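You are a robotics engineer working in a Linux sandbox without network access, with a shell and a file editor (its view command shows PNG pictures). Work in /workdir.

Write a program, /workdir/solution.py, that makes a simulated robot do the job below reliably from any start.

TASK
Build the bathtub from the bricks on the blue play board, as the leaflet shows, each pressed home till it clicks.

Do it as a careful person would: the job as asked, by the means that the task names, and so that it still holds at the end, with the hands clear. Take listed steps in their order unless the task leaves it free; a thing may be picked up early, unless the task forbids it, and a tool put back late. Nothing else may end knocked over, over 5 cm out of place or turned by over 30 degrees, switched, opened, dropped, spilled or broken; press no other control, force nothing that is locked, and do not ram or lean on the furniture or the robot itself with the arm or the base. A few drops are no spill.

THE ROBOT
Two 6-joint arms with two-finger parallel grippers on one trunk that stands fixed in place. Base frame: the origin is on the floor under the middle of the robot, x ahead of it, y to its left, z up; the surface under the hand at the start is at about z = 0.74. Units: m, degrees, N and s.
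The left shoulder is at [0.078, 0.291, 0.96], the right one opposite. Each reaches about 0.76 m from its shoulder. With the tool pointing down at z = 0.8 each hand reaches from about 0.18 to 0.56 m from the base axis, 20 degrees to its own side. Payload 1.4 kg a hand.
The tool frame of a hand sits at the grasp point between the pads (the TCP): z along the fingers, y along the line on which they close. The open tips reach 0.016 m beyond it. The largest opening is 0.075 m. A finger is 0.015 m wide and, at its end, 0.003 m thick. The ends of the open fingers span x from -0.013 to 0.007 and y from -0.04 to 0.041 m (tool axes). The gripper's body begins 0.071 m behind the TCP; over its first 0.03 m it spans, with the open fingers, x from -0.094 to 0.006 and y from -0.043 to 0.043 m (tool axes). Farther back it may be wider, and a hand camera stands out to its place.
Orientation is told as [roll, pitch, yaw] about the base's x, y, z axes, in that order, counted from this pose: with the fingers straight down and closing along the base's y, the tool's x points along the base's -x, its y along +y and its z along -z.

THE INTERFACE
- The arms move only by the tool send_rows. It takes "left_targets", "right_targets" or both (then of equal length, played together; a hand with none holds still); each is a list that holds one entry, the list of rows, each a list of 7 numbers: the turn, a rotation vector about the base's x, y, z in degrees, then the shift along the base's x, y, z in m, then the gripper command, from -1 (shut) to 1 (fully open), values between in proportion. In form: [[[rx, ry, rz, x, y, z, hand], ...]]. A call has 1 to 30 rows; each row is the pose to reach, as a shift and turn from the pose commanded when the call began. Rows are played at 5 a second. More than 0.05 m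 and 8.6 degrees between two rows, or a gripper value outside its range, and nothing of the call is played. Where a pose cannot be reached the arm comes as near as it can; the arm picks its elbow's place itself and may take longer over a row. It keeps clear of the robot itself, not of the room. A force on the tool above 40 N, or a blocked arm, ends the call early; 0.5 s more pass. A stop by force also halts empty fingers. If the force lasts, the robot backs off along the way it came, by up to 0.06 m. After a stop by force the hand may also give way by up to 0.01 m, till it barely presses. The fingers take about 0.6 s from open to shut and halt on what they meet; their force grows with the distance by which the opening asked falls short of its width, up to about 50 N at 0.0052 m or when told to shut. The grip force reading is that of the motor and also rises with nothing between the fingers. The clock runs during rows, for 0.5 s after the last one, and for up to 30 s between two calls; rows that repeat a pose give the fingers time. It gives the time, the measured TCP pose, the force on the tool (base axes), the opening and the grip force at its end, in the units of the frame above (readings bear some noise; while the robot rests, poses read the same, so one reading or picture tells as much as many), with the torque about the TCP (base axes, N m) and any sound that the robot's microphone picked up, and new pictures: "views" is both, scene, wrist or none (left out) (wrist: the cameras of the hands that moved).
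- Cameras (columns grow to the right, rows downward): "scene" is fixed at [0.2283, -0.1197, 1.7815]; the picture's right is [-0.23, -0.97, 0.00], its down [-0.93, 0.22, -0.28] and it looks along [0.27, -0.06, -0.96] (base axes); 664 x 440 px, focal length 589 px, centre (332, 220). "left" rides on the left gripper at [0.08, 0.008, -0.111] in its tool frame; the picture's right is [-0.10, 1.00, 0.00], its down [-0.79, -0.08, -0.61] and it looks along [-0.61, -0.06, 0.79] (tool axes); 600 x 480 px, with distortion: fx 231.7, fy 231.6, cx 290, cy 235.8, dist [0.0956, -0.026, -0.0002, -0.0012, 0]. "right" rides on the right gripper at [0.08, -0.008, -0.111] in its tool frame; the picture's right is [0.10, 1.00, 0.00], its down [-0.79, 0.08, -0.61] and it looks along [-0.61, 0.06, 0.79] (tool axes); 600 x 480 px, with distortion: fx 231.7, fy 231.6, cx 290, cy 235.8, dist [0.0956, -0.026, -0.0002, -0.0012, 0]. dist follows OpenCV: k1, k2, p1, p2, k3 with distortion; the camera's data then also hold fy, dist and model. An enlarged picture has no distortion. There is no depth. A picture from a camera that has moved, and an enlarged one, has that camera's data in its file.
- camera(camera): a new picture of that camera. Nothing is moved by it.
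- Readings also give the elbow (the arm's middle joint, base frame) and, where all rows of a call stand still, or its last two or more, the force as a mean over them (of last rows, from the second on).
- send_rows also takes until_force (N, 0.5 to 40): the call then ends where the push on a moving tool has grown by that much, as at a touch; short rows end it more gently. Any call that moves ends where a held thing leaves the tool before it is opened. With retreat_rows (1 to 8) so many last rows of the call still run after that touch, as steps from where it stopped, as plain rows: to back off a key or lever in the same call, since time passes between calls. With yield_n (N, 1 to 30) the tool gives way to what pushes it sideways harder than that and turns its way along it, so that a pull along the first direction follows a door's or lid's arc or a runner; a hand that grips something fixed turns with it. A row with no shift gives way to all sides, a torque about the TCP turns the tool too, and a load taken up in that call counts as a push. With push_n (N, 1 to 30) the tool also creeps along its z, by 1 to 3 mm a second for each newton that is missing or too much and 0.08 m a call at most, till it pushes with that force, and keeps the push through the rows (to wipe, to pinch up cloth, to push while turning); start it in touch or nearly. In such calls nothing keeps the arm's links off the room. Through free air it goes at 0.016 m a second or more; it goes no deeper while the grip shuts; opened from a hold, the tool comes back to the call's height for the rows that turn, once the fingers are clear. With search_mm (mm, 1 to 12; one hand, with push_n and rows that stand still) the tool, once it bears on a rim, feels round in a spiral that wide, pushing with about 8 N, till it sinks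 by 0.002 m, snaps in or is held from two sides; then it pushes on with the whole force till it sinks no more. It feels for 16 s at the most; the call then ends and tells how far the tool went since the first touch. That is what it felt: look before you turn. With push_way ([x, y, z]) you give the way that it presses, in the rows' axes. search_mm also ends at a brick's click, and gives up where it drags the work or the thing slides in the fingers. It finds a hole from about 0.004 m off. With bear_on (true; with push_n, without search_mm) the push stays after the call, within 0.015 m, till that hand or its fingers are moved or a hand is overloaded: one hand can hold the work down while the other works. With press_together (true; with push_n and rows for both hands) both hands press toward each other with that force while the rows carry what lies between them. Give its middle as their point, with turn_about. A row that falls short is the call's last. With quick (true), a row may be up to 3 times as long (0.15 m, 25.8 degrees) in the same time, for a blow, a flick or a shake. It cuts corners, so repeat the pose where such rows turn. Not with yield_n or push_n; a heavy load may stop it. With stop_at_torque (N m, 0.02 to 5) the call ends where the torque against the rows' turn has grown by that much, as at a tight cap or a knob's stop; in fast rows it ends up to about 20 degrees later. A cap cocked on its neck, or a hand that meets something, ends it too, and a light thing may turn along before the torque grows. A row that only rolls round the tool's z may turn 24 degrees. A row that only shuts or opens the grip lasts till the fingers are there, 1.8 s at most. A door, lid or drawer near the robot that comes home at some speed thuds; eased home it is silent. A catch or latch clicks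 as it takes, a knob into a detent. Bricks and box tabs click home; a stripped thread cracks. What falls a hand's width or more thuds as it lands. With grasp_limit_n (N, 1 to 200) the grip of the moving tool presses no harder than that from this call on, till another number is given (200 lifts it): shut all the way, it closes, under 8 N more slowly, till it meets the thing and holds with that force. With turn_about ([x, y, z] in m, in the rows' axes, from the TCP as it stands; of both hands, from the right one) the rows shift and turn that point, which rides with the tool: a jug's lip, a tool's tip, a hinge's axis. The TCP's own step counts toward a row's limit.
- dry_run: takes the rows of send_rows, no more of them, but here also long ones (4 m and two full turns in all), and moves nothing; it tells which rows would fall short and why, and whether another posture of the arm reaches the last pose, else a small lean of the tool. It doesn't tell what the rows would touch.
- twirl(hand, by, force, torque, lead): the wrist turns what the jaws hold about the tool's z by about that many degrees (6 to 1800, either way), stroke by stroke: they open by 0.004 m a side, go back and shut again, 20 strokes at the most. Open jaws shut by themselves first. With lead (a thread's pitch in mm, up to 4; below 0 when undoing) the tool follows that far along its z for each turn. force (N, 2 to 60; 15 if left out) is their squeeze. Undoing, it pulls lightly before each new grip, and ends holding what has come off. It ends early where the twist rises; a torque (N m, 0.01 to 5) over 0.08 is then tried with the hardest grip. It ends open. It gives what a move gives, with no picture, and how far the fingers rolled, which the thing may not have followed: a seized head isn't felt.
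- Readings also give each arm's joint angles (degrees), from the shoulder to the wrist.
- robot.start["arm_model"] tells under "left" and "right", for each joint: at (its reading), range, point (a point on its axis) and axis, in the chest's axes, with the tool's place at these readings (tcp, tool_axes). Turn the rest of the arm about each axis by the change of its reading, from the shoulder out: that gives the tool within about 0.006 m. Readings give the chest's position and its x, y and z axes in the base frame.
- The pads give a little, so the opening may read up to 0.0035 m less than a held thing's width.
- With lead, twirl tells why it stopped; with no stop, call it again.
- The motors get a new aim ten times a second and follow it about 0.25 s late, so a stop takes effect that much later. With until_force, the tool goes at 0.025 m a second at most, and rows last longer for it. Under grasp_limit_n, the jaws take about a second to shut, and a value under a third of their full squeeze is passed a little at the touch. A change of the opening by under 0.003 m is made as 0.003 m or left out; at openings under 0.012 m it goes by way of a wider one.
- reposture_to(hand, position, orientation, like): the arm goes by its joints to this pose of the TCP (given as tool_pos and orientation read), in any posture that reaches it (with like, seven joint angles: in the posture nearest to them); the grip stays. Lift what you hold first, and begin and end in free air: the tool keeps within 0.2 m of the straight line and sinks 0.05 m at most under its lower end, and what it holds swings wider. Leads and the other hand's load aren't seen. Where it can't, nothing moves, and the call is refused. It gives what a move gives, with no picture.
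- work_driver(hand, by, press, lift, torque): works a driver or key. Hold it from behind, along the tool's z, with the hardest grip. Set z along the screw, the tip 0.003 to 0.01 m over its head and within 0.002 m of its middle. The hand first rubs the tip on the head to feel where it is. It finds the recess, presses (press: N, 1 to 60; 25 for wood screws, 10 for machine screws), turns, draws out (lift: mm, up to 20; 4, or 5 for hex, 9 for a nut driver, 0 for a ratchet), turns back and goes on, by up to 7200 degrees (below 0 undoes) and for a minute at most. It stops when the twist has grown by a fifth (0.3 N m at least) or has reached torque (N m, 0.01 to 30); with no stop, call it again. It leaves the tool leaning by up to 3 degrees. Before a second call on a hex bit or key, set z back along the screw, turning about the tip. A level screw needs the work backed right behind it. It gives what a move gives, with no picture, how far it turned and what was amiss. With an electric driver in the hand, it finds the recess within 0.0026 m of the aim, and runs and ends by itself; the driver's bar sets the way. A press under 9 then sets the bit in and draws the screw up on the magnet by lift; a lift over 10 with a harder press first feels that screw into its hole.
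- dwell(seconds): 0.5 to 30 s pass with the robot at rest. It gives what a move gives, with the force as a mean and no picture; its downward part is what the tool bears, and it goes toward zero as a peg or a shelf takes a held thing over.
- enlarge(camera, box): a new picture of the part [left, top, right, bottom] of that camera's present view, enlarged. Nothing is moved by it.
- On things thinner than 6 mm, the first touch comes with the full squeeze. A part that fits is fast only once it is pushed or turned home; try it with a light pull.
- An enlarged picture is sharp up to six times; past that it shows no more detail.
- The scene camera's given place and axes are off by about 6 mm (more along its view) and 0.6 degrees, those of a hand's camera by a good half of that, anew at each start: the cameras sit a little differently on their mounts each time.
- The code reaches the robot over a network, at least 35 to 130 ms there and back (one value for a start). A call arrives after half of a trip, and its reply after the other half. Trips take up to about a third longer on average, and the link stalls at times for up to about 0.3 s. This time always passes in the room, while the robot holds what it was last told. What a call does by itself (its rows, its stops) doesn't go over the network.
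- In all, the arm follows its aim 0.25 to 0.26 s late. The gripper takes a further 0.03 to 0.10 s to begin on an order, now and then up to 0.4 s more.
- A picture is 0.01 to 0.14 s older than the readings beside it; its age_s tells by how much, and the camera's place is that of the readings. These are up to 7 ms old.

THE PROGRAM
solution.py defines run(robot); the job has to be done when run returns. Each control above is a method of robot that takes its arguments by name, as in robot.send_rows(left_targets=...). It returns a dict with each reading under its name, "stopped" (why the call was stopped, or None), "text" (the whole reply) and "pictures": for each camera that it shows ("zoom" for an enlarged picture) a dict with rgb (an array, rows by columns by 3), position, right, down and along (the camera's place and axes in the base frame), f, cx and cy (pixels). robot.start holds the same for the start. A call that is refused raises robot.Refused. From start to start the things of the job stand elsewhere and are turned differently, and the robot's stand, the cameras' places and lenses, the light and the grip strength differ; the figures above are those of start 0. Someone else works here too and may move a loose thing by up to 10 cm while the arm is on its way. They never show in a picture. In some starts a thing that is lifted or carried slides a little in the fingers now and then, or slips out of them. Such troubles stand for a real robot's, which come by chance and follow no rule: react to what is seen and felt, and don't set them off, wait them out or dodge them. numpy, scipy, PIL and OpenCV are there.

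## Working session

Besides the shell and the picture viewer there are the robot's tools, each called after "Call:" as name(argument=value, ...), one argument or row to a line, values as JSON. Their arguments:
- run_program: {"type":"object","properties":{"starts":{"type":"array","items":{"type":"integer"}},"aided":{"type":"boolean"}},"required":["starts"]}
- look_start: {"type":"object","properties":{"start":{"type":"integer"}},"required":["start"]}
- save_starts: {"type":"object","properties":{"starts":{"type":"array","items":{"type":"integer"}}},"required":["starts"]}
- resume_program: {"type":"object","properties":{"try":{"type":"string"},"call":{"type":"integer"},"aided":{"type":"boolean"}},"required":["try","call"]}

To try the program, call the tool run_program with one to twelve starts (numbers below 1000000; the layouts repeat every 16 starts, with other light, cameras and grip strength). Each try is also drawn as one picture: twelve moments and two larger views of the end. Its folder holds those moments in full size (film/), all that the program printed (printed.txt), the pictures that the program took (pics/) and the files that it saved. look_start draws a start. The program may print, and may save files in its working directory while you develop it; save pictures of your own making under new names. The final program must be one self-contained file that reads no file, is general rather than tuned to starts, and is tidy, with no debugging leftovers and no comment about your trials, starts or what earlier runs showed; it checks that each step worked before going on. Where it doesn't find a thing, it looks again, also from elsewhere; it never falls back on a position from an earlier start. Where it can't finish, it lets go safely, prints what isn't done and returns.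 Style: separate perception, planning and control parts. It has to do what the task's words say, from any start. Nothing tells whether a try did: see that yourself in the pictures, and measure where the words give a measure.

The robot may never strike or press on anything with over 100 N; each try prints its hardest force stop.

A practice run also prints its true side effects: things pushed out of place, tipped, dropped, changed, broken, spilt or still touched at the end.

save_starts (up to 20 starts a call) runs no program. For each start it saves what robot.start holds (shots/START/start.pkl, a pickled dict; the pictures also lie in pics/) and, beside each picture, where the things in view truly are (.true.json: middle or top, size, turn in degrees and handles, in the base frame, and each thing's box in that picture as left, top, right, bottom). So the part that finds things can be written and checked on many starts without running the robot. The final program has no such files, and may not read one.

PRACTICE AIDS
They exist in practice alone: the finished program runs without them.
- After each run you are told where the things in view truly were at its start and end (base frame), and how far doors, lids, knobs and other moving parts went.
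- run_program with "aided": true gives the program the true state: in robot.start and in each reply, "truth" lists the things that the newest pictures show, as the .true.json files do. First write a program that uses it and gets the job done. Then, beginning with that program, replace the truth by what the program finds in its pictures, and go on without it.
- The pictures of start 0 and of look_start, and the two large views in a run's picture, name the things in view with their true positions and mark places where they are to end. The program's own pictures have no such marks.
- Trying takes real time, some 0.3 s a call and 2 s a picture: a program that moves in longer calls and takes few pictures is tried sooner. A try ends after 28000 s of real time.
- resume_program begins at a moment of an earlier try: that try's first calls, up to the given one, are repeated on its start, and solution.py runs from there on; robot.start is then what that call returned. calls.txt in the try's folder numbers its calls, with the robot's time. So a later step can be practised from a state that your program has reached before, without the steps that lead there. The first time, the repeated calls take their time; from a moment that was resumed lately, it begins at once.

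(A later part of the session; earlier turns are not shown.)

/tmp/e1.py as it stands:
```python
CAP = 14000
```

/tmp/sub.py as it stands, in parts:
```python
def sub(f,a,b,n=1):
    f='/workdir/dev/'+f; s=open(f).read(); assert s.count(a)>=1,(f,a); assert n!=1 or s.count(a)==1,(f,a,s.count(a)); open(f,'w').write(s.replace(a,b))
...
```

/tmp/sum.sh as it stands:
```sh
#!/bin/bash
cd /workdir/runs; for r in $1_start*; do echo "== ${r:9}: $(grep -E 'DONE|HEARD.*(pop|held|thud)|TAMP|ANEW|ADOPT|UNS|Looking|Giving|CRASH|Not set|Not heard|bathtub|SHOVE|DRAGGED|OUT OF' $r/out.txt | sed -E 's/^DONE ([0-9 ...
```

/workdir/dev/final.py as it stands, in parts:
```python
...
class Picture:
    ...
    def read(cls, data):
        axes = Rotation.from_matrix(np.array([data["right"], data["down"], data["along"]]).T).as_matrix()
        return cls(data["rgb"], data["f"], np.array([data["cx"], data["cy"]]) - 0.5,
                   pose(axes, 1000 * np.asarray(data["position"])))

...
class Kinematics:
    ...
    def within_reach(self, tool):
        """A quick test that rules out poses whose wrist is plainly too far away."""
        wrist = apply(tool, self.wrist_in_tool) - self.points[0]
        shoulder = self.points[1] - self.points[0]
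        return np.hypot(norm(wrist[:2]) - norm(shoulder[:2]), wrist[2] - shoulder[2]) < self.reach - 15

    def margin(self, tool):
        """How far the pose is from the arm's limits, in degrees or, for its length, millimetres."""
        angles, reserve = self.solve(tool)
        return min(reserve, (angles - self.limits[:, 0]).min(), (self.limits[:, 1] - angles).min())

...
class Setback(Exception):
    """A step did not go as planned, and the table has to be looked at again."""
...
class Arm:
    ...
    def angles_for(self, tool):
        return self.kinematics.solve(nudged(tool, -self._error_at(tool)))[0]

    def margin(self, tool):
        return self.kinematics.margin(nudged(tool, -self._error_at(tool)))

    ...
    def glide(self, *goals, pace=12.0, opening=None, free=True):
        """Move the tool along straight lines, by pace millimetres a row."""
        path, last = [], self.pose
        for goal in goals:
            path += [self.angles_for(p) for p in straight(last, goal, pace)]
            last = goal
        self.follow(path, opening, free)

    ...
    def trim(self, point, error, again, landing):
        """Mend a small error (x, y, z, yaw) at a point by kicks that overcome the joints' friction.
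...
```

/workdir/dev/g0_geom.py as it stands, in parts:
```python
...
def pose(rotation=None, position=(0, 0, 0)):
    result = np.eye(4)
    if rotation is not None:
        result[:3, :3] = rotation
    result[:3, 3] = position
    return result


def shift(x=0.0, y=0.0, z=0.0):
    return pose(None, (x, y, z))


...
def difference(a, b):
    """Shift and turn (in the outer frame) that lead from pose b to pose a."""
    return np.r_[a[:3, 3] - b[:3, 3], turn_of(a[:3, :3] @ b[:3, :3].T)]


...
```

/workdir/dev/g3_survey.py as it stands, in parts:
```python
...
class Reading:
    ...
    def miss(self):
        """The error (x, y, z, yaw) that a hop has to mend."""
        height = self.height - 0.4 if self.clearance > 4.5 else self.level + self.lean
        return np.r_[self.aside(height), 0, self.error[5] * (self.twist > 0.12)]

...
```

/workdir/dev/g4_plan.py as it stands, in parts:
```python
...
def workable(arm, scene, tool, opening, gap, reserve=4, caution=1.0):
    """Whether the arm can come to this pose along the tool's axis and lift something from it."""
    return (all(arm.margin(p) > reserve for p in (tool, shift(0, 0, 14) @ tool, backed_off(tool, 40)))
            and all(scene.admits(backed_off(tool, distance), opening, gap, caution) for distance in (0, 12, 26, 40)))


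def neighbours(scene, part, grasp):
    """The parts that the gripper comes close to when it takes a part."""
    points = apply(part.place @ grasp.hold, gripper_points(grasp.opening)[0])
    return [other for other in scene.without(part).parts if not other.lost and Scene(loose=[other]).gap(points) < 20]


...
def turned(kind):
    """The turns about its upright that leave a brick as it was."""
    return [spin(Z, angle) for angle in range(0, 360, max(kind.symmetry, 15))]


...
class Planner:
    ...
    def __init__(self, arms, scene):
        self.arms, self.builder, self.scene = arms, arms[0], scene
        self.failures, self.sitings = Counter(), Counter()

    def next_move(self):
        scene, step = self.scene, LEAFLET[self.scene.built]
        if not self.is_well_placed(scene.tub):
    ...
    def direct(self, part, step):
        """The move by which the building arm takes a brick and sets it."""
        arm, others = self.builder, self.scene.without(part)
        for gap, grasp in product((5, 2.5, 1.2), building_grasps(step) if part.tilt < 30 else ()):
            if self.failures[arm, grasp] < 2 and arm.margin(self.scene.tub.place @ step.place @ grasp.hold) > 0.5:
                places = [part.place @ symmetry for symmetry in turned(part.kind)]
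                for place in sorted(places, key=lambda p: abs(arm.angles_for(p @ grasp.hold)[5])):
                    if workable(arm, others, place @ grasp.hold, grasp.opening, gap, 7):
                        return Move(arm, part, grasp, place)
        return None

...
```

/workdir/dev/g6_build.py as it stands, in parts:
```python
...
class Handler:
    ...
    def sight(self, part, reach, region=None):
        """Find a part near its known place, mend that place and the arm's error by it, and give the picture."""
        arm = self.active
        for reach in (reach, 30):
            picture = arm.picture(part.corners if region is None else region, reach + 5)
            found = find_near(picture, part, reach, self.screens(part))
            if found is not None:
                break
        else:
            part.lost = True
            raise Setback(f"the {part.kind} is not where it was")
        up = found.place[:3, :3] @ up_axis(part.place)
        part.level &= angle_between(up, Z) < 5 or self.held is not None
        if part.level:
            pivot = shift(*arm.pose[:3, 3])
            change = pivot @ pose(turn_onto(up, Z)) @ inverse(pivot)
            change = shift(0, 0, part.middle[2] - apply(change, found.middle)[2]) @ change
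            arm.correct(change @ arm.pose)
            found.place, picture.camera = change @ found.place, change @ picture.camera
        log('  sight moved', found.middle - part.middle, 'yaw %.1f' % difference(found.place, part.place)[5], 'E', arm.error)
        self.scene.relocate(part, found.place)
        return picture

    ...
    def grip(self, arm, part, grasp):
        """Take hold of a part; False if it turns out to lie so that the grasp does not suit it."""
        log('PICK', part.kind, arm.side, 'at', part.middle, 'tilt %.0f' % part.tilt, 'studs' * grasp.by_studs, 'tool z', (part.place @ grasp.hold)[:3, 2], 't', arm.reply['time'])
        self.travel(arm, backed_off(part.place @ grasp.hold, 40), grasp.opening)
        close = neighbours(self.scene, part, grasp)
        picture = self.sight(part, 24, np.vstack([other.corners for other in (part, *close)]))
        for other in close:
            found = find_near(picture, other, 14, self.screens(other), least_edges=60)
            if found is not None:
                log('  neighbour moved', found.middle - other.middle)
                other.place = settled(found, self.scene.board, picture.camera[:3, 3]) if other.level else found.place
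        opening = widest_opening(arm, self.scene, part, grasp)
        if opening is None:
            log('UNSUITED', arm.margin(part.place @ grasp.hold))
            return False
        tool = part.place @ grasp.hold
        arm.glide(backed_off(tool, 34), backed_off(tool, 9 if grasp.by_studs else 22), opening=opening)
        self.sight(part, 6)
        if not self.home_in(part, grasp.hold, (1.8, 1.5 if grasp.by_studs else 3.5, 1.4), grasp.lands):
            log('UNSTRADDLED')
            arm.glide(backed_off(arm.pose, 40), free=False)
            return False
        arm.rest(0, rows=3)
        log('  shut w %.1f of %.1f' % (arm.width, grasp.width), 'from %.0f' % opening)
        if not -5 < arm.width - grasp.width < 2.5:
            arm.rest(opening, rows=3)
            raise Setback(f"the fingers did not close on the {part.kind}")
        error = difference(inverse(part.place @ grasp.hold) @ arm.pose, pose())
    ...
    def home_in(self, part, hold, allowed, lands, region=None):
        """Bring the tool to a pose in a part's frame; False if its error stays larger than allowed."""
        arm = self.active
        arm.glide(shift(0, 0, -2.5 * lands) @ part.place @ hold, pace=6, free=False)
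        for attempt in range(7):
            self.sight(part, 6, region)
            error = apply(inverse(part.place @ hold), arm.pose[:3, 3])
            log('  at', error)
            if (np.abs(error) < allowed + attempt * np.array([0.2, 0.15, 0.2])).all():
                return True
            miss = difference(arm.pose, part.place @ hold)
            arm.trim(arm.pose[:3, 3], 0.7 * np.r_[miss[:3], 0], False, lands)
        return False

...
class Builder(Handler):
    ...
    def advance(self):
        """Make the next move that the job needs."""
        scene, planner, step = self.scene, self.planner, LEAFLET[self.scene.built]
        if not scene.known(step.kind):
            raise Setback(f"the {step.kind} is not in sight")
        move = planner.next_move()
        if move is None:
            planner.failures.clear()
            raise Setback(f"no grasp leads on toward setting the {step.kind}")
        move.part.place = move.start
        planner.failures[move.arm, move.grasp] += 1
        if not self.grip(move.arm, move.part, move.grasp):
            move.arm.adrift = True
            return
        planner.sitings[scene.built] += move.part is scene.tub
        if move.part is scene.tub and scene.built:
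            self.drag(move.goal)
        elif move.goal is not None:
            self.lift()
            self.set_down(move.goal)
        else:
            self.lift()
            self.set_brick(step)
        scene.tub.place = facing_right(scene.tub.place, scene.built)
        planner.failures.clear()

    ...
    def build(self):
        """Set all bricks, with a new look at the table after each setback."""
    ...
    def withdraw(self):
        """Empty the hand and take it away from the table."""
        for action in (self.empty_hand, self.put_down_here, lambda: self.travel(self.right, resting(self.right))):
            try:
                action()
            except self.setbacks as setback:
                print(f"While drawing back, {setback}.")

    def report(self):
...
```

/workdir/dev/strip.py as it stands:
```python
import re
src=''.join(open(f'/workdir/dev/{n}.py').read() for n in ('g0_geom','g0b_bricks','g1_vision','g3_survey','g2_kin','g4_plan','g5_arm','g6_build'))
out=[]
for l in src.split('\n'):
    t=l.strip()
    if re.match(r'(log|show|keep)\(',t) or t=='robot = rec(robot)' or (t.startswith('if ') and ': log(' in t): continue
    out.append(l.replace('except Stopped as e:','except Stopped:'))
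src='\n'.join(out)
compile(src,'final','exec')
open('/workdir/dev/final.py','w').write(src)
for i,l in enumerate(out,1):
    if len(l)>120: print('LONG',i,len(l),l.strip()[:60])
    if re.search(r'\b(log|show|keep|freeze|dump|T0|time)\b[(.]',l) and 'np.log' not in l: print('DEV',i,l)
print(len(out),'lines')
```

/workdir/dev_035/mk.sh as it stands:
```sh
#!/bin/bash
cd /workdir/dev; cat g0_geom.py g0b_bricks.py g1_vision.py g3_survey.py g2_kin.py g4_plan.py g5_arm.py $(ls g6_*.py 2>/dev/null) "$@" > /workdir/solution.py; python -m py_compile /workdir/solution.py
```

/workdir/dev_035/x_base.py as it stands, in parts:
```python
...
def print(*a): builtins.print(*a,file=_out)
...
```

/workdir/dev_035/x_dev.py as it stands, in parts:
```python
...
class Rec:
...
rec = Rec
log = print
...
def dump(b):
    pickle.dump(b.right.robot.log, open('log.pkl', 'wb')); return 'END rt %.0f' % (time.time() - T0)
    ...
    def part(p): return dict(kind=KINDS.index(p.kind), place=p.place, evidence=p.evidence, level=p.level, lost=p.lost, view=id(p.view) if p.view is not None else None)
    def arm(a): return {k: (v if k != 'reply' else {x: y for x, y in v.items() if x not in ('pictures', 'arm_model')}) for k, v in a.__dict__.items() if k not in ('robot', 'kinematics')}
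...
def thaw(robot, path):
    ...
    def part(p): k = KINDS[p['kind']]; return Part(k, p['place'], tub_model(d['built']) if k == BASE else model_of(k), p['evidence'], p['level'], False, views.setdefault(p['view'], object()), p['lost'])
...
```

View /tmp/m.jpg

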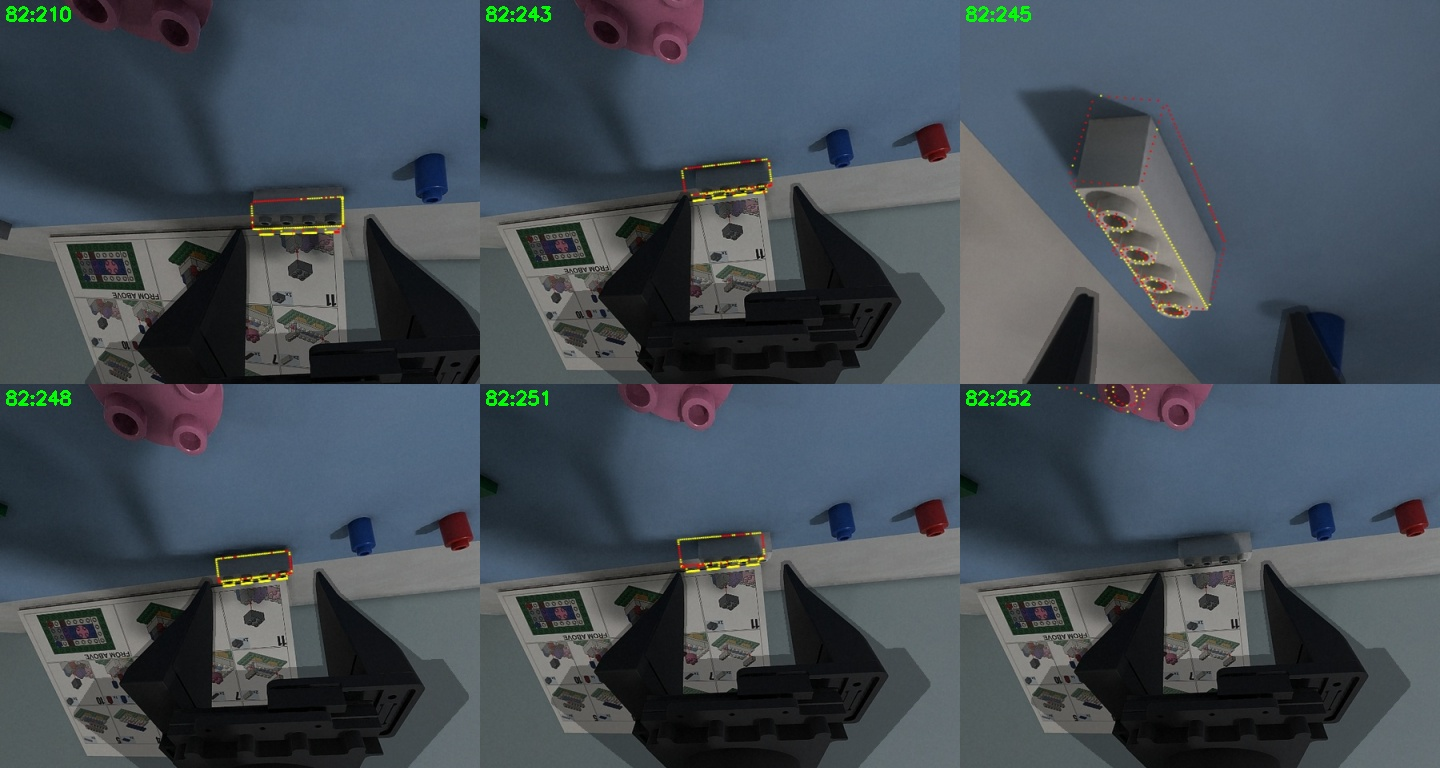

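```bash
cd /workdir/runs; python - <<'E'
import re,glob,numpy as np
for f in sorted(glob.glob('036_start*/out.txt')+glob.glob('035_start*/out.txt')):
    L=open(f).read().split('\n'); ats=[];last=''
    for i,l in enumerate(L):
        if l.startswith('PICK'): last=l; ats=[]; fits=[]
        if l.startswith('  at '): ats.append(np.array(l[6:-1].split(),float).round(1).tolist())
        if ' fit ' in l and last: fits.append(re.sub(r' fit .*(brick|plate)','',l).strip())
        if l.startswith('UNSTRADDLED') or 'shut w' in l and len(ats)>4:
            print(f[2:11],'FAIL' if l[0]=='U' else 'ok',re.sub(r' +',' ',last[5:last.index('tilt')]),len(ats),ats[0],ats[len(ats)//2],ats[-1],fits[-1])
E
```

```text
5_start60 FAIL blue 2x3 plate right at [ 392.31 -407.03 743.2 ]  7 [0.7, 2.3, -4.9] [-0.7, -3.2, -5.1] [-0.4, -2.4, -5.0] [151] 0.72/0.69 272
5_start63 ok brown 1x4 plate right at [384.17 -28.97 743.2 ]  6 [3.0, -3.1, -2.7] [0.3, 0.8, -2.3] [-0.1, 1.4, -2.1] [262] 0.81/0.78 283
5_start63 ok blue 1x1 round brick right at [474.36 -24.88 756.6 ]  6 [0.6, 0.1, 8.7] [-0.8, 1.5, -4.5] [1.0, -0.6, 0.4] [315] 0.68/0.68 99
5_start64 ok brown 1x4 plate right at [381.49 -51.4 743.2 ]  6 [-0.4, 1.0, 1.9] [0.4, -1.4, 2.2] [0.3, -1.2, 2.3] [297] 0.70/0.55 283
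5_start65 FAIL white 1x6 brick left at [601.53 26.83 756.6 ]  7 [2.4, 1.6, 0.1] [-2.8, -0.3, -2.0] [2.4, 0.1, 3.7] [204] 0.82/0.74 380
5_start65 FAIL red 1x1 round brick left at [582.51 66.33 756.6 ]  7 [-2.5, 2.6, -0.4] [-0.6, -0.7, -2.2] [4.3, -1.2, 6.0] [399] 0.73/0.73 92
5_start65 ok grey 1x2 brick right at [ 532.52 -548.78 756.6 ]  6 [-0.4, -3.1, -2.5] [0.2, -1.1, -3.1] [-0.6, 2.1, 1.7] [437] 0.80/0.79 180
5_start66 ok grey 1x2 brick left at [566.22 223.38 756.6 ]  5 [3.0, -3.1, 2.2] [1.3, -1.4, 1.8] [0.7, -0.6, 1.8] [373] 0.79/0.76 152
5_start67 FAIL blue 2x3 plate right at [ 380.47 -302.6 743.2 ]  7 [-0.6, 2.1, -4.9] [-0.7, -3.4, -5.1] [-0.8, -3.9, -5.2] [147] 0.74/0.72 249
6_start72 FAIL brown 1x4 plate left at [537.88 163.2 762.69]  7 [1.3, 0.3, -4.4] [-3.7, -0.3, -3.6] [-3.7, -0.3, -3.7] [258] 0.66/0.58 282
6_start75 ok white 1x4 brick right at [454.94 -32.86 756.6 ]  5 [3.4, -0.0, 3.9] [1.4, 0.0, 3.8] [-0.1, -0.1, 1.2] [205] 0.78/0.75 310
6_start75 FAIL brown 1x4 plate right at [378.16 -34.72 743.2 ]  7 [2.4, -2.7, -3.8] [-0.3, 0.9, -3.0] [-0.3, 0.7, -2.8] [278] 0.76/0.73 283
6_start75 ok brown 1x4 plate right at [382.66 -19.01 743.2 ]  7 [0.6, -1.9, -2.8] [-0.8, 1.4, -2.6] [-0.7, 1.2, -2.5] [287] 0.77/0.76 283
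6_start76 FAIL brown 1x4 plate right at [383.76 -52.32 743.2 ]  7 [0.4, 0.2, 3.1] [0.6, -1.3, 3.0] [0.4, -0.8, 3.2] [272] 0.73/0.62 283
6_start76 FAIL brown 1x4 plate right at [382. -37.03 743.2 ]  7 [0.2, 0.4, 2.7] [0.6, -1.5, 3.1] [0.4, -1.6, 3.6] [281] 0.72/0.59 283
6_start76 ok brown 1x4 plate right at [381.74 -36.64 743.2 ]  6 [-1.9, 0.2, 2.1] [0.2, -1.0, 2.5] [0.3, -1.0, 2.4] [289] 0.70/0.58 284
6_start76 ok red 1x1 round brick right at [ 510.97 -101.01 756.6 ]  5 [1.8, 2.7, 3.5] [-0.1, 0.2, 1.9] [-0.7, -0.2, 1.5] [378] 0.74/0.74 97
6_start77 ok blue 1x1 round brick right at [484.26 8.8 756.6 ]  5 [2.0, -0.6, -3.1] [-0.2, -3.4, 5.0] [-1.0, 0.7, -1.5] [321] 0.71/0.71 99
6_start78 FAIL brown 1x4 plate right at [429.48 44.69 748.75]  7 [0.8, -0.6, 1.6] [0.3, 0.2, 2.7] [0.2, 0.7, 2.7] [286] 0.83/0.81 283
6_start81 ok brown 1x4 plate right at [387.33 -47.01 743.2 ]  5 [1.7, -4.5, -2.0] [-0.3, 0.6, -2.1] [-0.5, 1.3, -2.0] [286] 0.88/0.86 284
6_start81 ok purple 1x2 brick right at [ 545.99 -353.97 756.6 ]  5 [1.1, 0.0, 2.4] [-0.6, 0.2, 2.1] [-2.1, 0.3, 1.4] [306] 0.81/0.77 181
6_start82 ok blue 2x3 plate right at [ 379.95 -332.65 743.2 ]  7 [-0.6, -2.2, -4.8] [-1.3, 3.5, -4.9] [0.1, 0.0, -1.0] [152] 0.73/0.67 273
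6_start83 FAIL blue 2x3 plate right at [ 381.61 -302.8 743.2 ]  7 [1.1, 3.3, -4.8] [-0.6, -2.4, -4.8] [-0.8, -3.7, -4.9] [141] 0.73/0.72 262
6_start83 FAIL blue 2x3 plate right at [ 383.32 -299.19 743.2 ]  7 [-1.0, -3.0, -4.8] [-0.6, 3.2, -5.0] [-0.7, 3.0, -4.9] [150] 0.74/0.67 261
```

```bash
cd /workdir; rm -rf dev_036; cp -r dev dev_036; cd dev; python - <<'E'
exec(open('/tmp/sub.py').read())
sub('g6_build.py','''        close = neighbours(self.scene, part, grasp)
        picture = self.sight(part, 24, np.vstack([other.corners for other in (part, *close)]))
        for other in close:
            found''','''        self.sight(part, 24)
        for other in neighbours(self.scene, part, grasp):
            picture = arm.picture(other.corners, 19)
            found''')
sub('g6_build.py','''        if not self.home_in(part, grasp.hold, (1.8, 1.5 if grasp.by_studs else 3.5, 1.4), grasp.lands):
''','''        allowed = (1.8, 1.5, 1.4) if grasp.by_studs else (1.8, 3.5, 2.8 if grasp.lands else 1.4)
        if not self.home_in(part, grasp.hold, allowed, grasp.lands):
''')
sub('g6_build.py','''        arm = self.active
        arm.glide(shift(0, 0, -2.5 * lands) @ part.place @ hold, pace=6, free=False)
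''','''        arm, gain, miss = self.active, np.full(3, 0.7), np.zeros(3)
        arm.glide(shift(0, 0, -2.5 * lands) @ part.place @ hold, pace=6, free=False)
''')
sub('g6_build.py','''            miss = difference(arm.pose, part.place @ hold)
            arm.trim(arm.pose[:3, 3], 0.7 * np.r_[miss[:3], 0], False, lands)
''','''            last, miss = miss, difference(arm.pose, part.place @ hold)[:3]
            gain[miss * last < -2] *= 0.55
            arm.trim(arm.pose[:3, 3], np.r_[gain * miss, 0], False, lands)
''')
sub('g6_build.py','''            planner.failures.clear()
            raise Setback(f"no grasp''','''            raise Setback(f"no grasp''')
sub('g6_build.py','''        planner.failures[move.arm, move.grasp] += 1
''','''        planner.failures.append((move.arm, move.start @ move.grasp.hold))
''')
sub('g4_plan.py','''        self.failures, self.sitings = Counter(), Counter()

    def next_move(self):
''','''        self.failures, self.sitings = [], Counter()

    def has_failed(self, arm, tool):
        """Whether the arm has failed twice with its tool in about this pose."""
        return sum(other is arm and (np.abs(pose_then - tool) < (0.2, 0.2, 0.2, 40)).all()
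                   for other, pose_then in self.failures) >= 2

    def next_move(self):
        """The best move with a grasp that has not failed or, for want of one, with any grasp."""
        failures, move = self.failures, self.best_move()
        if move is None and failures:
            self.failures = []
            move = self.best_move()
            self.failures = failures if move is None else []
        return move

    def best_move(self):
''')
sub('g4_plan.py','''            if self.failures[arm, grasp] < 2 and arm.margin(self.scene.tub.place @ step.place @ grasp.hold) > 0.5:
                places = [part.place @ symmetry for symmetry in turned(part.kind)]
                for place in sorted(places, key=lambda p: abs(arm.angles_for(p @ grasp.hold)[5])):
                    if workable(arm, others, place @ grasp.hold, grasp.opening, gap, 7):
''','''            if arm.margin(self.scene.tub.place @ step.place @ grasp.hold) > 0.5:
                places = [part.place @ symmetry for symmetry in turned(part.kind)]
                for place in sorted(places, key=lambda p: abs(arm.angles_for(p @ grasp.hold)[5])):
                    tool = place @ grasp.hold
                    if not self.has_failed(arm, tool) and workable(arm, others, tool, grasp.opening, gap, 7):
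''')
sub('g4_plan.py','''            if offered[arm] < 25 and not offered[arm, grasp] and self.failures[arm, grasp] < 2 \\
                    and arm.kinematics.within_reach(tool) and workable(arm, others, tool, grasp.opening, gap, reserve):
''','''            if offered[arm] < 25 and not offered[arm, grasp] and arm.kinematics.within_reach(tool) \\
                    and not self.has_failed(arm, tool) and workable(arm, others, tool, grasp.opening, gap, reserve):
''')
E
grep -n failures g*.py; python strip.py; cat > /tmp/r.py <<'E'
def run(robot):
    robot = rec(robot)
    b = thaw(robot, '/workdir/runs/036_start82/s0496.pkl')
    b.recover = lambda f=b.recover, n=[0]: (n.append(1), f() if len(n) > 2 else None)
    b.scene.add_brick = lambda f=b.scene.add_brick: (f(), open('stop','w') if b.scene.built >= 12 else None)[0]
    try:
        try: b.build()
        except Defeat as d: print('DEFEAT', d)
        b.withdraw(); b.report(); log(dump(b))
    except Exception: log('CRASH', traceback.format_exc()[-1200:])
E
./mk.sh x_dev.py /tmp/r.py /tmp/e1.py; sed -n '494,498p' /workdir/runs/036_start82/calls.txt
```

```text
g4_plan.py:382:        self.failures, self.sitings = [], Counter()
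g4_plan.py:387:                   for other, pose_then in self.failures) >= 2
g4_plan.py:391:        failures, move = self.failures, self.best_move()
g4_plan.py:392:        if move is None and failures:
g4_plan.py:393:            self.failures = []
g4_plan.py:395:            self.failures = failures if move is None else []
g6_build.py:422:        planner.failures.append((move.arm, move.start @ move.grasp.hold))
g6_build.py:436:        planner.failures.clear()
2537 lines
494 645.5 s enlarge
495 645.7 s enlarge
496 645.9 s enlarge
497 654.5 s send_rows
498 655.4 s reposture_to
```

Call:
resume_program(
  try="036_start82",
  call=496,
)

```text
start 82: the program ran to its end; ended at 813 s after 118 calls; force stops 0; side effects: none; picture: runs/037_start82/film.png
truly, at the start (base frame, m): green base plate middle [0.553, -0.166, 0.753], turned 177.0 degrees; yellow two-by-four brick middle [0.639, 0.248, 0.759], turned -91.0 degrees; yellow two-by-four brick middle [0.464, 0.25, 0.759], turned -89.0 degrees; white two-by-eight building plate middle [0.463, -0.308, 0.753], turned -88.0 degrees; white two-by-eight building plate middle [0.523, 0.124, 0.753], turned 91.0 degrees; blue two-by-three building plate middle [0.548, -0.488, 0.753], turned 103.0 degrees; blue two-by-three building plate middle [0.635, -0.27, 0.753], turned 103.0 degrees; white one-by-six brick middle [0.64, -0.439, 0.759], turned 61.0 degrees; white one-by-six brick middle [0.434, 0.124, 0.758], turned -28.0 degrees; white one-by-four brick middle [0.572, -0.412, 0.759], turned -89.0 degrees; white one-by-four brick middle [0.636, 0.014, 0.759], turned 85.0 degrees; pink round brick middle [0.493, 0.02, 0.759], turned 58.0 degrees; brown one-by-four building plate middle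 [0.51, 0.233, 0.753], turned 95.0 degrees; purple one-by-two brick middle [0.523, -0.299, 0.759], turned 58.0 degrees; grey one-by-two brick middle [0.492, -0.503, 0.759], turned -22.0 degrees; red round brick middle [0.622, 0.162, 0.759], turned -74.0 degrees
truly, at the end (base frame, m): green base plate middle [0.488, -0.177, 0.753], turned 92.0 degrees; yellow two-by-four brick middle [0.489, -0.209, 0.766], turned -178.0 degrees; yellow two-by-four brick middle [0.487, -0.145, 0.766], turned 2.0 degrees; white two-by-eight building plate middle [0.472, -0.178, 0.778], turned -88.0 degrees; white two-by-eight building plate middle [0.504, -0.177, 0.778], turned 92.0 degrees; blue two-by-three building plate middle [0.489, -0.201, 0.785], turned -88.0 degrees; blue two-by-three building plate middle [0.487, -0.153, 0.785], turned 92.0 degrees; white one-by-six brick middle [0.464, -0.178, 0.791], turned -88.0 degrees; white one-by-six brick middle [0.512, -0.176, 0.791], turned -88.0 degrees; white one-by-four brick middle [0.486, -0.121, 0.791], turned -178.0 degrees; white one-by-four brick middle [0.49, -0.233, 0.791], turned 2.0 degrees; pink round brick middle [0.488, -0.161, 0.798], turned -88.0 degrees; brown one-by-four building plate middle [0.489, -0.201, 0.804], turned -178.0 degrees; purple one-by-two brick middle [0.523, -0.299, 0.759], turned 58.0 degrees; grey one-by-two brick middle [0.492, -0.503, 0.759], turned -22.0 degrees; red round brick middle [0.622, 0.162, 0.759], turned -74.0 degrees
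```

```bash
cd /workdir/runs/037_start82; head -30 out.txt | cut -c1-150; /tmp/sum.sh 037; cd ..; grep -B8 -E '^UNSUITED' 036_start7[45]/out.txt 036_start81/out.txt | grep -E 'PICK|UNSUITED|fit|moved' | cut -c10-170 | tail -32
```

```text
== call 496 cpu 2 rt 2346 
PICK white 1x4 brick left at [634.36  13.83 756.6 ] tilt 0  tool z [ 0.64 -0.07 -0.77] t 578.4
[1] fit white 1x4 brick 0.78/0.71 271 
  sight moved [ 1.96 -6.83  0.  ] yaw 1.4 E [ 0.    0.   -5.08  0.22  2.    0.  ]
[2] fit pink 2x2 round brick 0.89/0.87 90 
  neighbour moved [-0.9  -3.2   0.29]
[3] fit white 1x4 brick 0.67/0.63 269 
  sight moved [0.27 3.16 0.  ] yaw -0.1 E [ 0.    0.   -4.02 -0.02  3.06 -0.  ]
[4] fit white 1x4 brick 0.73/0.70 269 
  sight moved [1.57 0.63 0.  ] yaw -0.3 E [ 0.    0.   -6.11  0.45  1.96  0.01]
  at [ 1.11 -0.55  1.03]
  shut w 62.2 of 63.4 from 75
  free 0.75 again 0.76 first 0.75
[5] held 0.75/0.68 slid [-0.6  -0.07  0.05  0.04 -0.1  -0.04] w 62.2
  free 0.78 again 0.79 first 0.78
[6] held 0.78/0.74 slid [-0.04 -0.06  0.12 -0.01 -0.62  0.09] w 62.2
DOWN white 1x4 brick [ 4.47 -4.75 -0.01 -1.33 -1.07  0.06] t 675.8
[7] fit white 1x4 brick 0.77/0.74 270 
  sight moved [0.17 2.22 0.  ] yaw 0.4 E [ 0.    0.   -5.95  0.54  2.24  0.01]
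== call 516 cpu 5 rt 2419 
PICK white 1x4 brick right at [387.05 -85.73 749.6 ] tilt 0  tool z [-0.  0. -1.] t 654.6
[8] fit white 1x4 brick 0.88/0.84 313 
  sight moved [ 0.22 14.87  0.  ] yaw -1.7 E [ 0.    0.   -0.47  1.81  1.91 -0.01]
[9] fit white 1x4 brick 0.79/0.72 312 
  sight moved [-0.44  0.39 -0.  ] yaw 0.1 E [ 0.    0.   -0.31  1.85  1.83 -0.01]
[10] fit white 1x4 brick 0.79/0.71 310 
  sight moved [-0.52  0.37 -0.  ] yaw -0.0 E [ 0.    0.   -1.43  1.52  1.13 -0.  ]
  at [0.51 0.05 1.33]
  shut w 14.5 of 15.4 from 39
  free 0.77 again 0.75 first 0.75
== 82: 10 11 Not set: purple 1x2 (step 8), grey 1x2 brick (step 8), blue 1x1 round brick (step 9), red 1x1 round brick (step 9), grey 1x2 brick (step 10), grey 2x2 brick (step 11) 
74/out.txt-PICK grey 1x2 brick right at [495.57 -73.18 756.6 ] tilt 0  tool z [-0. -0. -1.] t 805.7
74/out.txt-[317] fit grey 1x2 brick 0.78/0.77 150 
74/out.txt-  sight moved [14.67 -2.85  0.  ] yaw -0.2 E [ 0.    0.   -1.47 -0.32  1.    0.07]
74/out.txt-[318] fit red 1x1 round brick 0.74/0.74 99 
74/out.txt-  neighbour moved [15.15 -1.99 -1.33]
74/out.txt-[319] fit blue 1x1 round brick 0.65/0.65 99 
74/out.txt-  neighbour moved [-2.64  4.9   0.35]
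74/out.txt:UNSUITED 5.343165258041552
75/out.txt-PICK red 1x1 round brick right at [463.67  24.04 756.6 ] tilt 0  tool z [ 0. -0. -1.] t 924.2
75/out.txt-[369] fit red 1x1 round brick 0.74/0.74 86 
75/out.txt-  sight moved [3.31 9.07 0.  ] yaw -0.3 E [ 0.    0.   -2.51 -3.13 -0.83 -0.06]
75/out.txt:UNSUITED 6.550337103376478
81/out.txt-PICK red 1x1 round brick left at [583.92  80.08 756.6 ] tilt 0  tool z [ 0.21 -0.36 -0.91] t 793.0
81/out.txt-[374] fit red 1x1 round brick 0.85/0.85 92 
81/out.txt-  sight moved [  5.8  -28.23  -0.  ] yaw -0.0 E [ 0.    0.   -1.38 -2.04 -0.46  0.  ]
81/out.txt:UNSUITED 1.830261948305406
```

```bash
cd /workdir/dev; ls; rm -f /tmp/stop; python strip.py && cp final.py /workdir/solution.py; wc -l /workdir/solution.py; ls /workdir/runs | tail -5
```

```text
final.py
g0_geom.py
g0b_bricks.py
g1_vision.py
g2_kin.py
g3_survey.py
g4_plan.py
g5_arm.py
g6_build.py
kin0.py
mk.sh
mont.py
plot.py
rec.py
replay.py
strip.py
util.py
x_arm0.py
x_arm1.py
x_base.py
x_dev.py
x_tail.py
2537 lines
2536 /workdir/solution.py
036_start80
036_start81
036_start82
036_start83
037_start82
```

```bash
cd /workdir; python -c "import ast;ast.parse(open('solution.py').read())"; grep -nE "open\(|pickle|/tmp|import " solution.py; python -m pyflakes solution.py 2>&1 | head; sed -n 1,140p solution.py
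```

```text
8:from collections import Counter
9:from copy import copy
10:from dataclasses import dataclass, field, replace
11:from functools import cache
12:from itertools import chain, cycle, product
14:import cv2
15:import numpy as np
16:from scipy.spatial.transform import Rotation
python3.13: No module named pyflakes
"""Builds the leaflet's bathtub from the bricks on the play board.

Perception fits the edges of the known bricks to pictures of the hand cameras. Planning chooses where the base
stands and how each brick is gripped and carried. Control moves the arms by what the cameras show, presses each
brick till it is heard to click, and looks at the table again whenever a step does not work out.
"""

from collections import Counter
from copy import copy
from dataclasses import dataclass, field, replace
from functools import cache
from itertools import chain, cycle, product

import cv2
import numpy as np
from scipy.spatial.transform import Rotation

cv2.setNumThreads(1)

# =============================================================================
# Geometry (millimetres and degrees; a pose is a 4 x 4 matrix)
# =============================================================================

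X, Y, Z = np.eye(3)


def pose(rotation=None, position=(0, 0, 0)):
    result = np.eye(4)
    if rotation is not None:
        result[:3, :3] = rotation
    result[:3, 3] = position
    return result


def shift(x=0.0, y=0.0, z=0.0):
    return pose(None, (x, y, z))


def turn(vector):
    """Rotation matrix of a rotation vector in degrees."""
    return cv2.Rodrigues(np.radians(np.asarray(vector, float)))[0]


def turn_of(rotation):
    return Rotation.from_matrix(rotation).as_rotvec(degrees=True)


def spin(axis, angle):
    return pose(turn(axis * angle))


def inverse(p):
    return pose(p[:3, :3].T, -p[:3, :3].T @ p[:3, 3])


def apply(p, points):
    return np.asarray(points, float) @ p[:3, :3].T + p[:3, 3]


def unit(v):
    return v / (np.linalg.norm(v, axis=-1, keepdims=True) + 1e-12)


def norm(v):
    return float(np.linalg.norm(v))


def wrap(angle, period=360.0):
    return (angle + period / 2) % period - period / 2


def heading(v):
    return float(np.degrees(np.arctan2(v[1], v[0])))


def angle_between(a, b):
    return float(np.degrees(np.arccos(np.clip(unit(a) @ unit(b), -1, 1))))


def turn_onto(a, b):
    """The smallest rotation that takes direction a to direction b."""
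    return turn(unit(np.cross(a, b)) * angle_between(a, b))


def difference(a, b):
    """Shift and turn (in the outer frame) that lead from pose b to pose a."""
    return np.r_[a[:3, 3] - b[:3, 3], turn_of(a[:3, :3] @ b[:3, :3].T)]


def nudged(p, step):
    return pose(turn(step[3:]) @ p[:3, :3], p[:3, 3] + step[:3])


def blend(a, b, share):
    return nudged(a, share * difference(b, a))


def first(options):
    """The first option that is not None."""
    return next((option for option in options if option is not None), None)


# =============================================================================
# The bricks and the leaflet
# =============================================================================

PITCH, BRICK, PLATE = 16.0, 19.2, 6.4
STUD_HEIGHT, STUD_RADIUS, HOLE_RADIUS, PLAY = 4.15, 4.63, 2.9, 0.3
TABLE, BOARD = 740.0, 747.0
COLOURS = {"green": (10, 65, 22), "yellow": (170, 115, 10), "white": (190, 190, 190), "blue": (18, 43, 95),
           "pink": (160, 89, 118), "brown": (60, 35, 25), "purple": (48, 31, 76), "grey": (85, 85, 85),
           "red": (105, 24, 25)}


@dataclass(frozen=True)
class Kind:
    """A sort of brick. Its frame lies in the middle of its underside, with x along its length."""

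    colour: str
    studs_x: int
    studs_y: int
    height: float
    round: bool = False

    def __str__(self):
        shape = "round brick" if self.round else "plate" if self.height == PLATE else "brick"
        return f"{self.colour} {self.studs_y}x{self.studs_x} {shape}"

    @property
    def half(self):
        return np.array([self.studs_x * PITCH / 2 - PLAY, self.studs_y * PITCH / 2 - PLAY, self.height / 2])

    @property
    def studs(self):
        return np.array([[(i - (self.studs_x - 1) / 2) * PITCH, (j - (self.studs_y - 1) / 2) * PITCH, 0]
                         for i in range(self.studs_x) for j in range(self.studs_y)])

    @property
    def corners(self):
        return np.array(list(product((-1, 1), (-1, 1), (0, 2)))) * self.half
```

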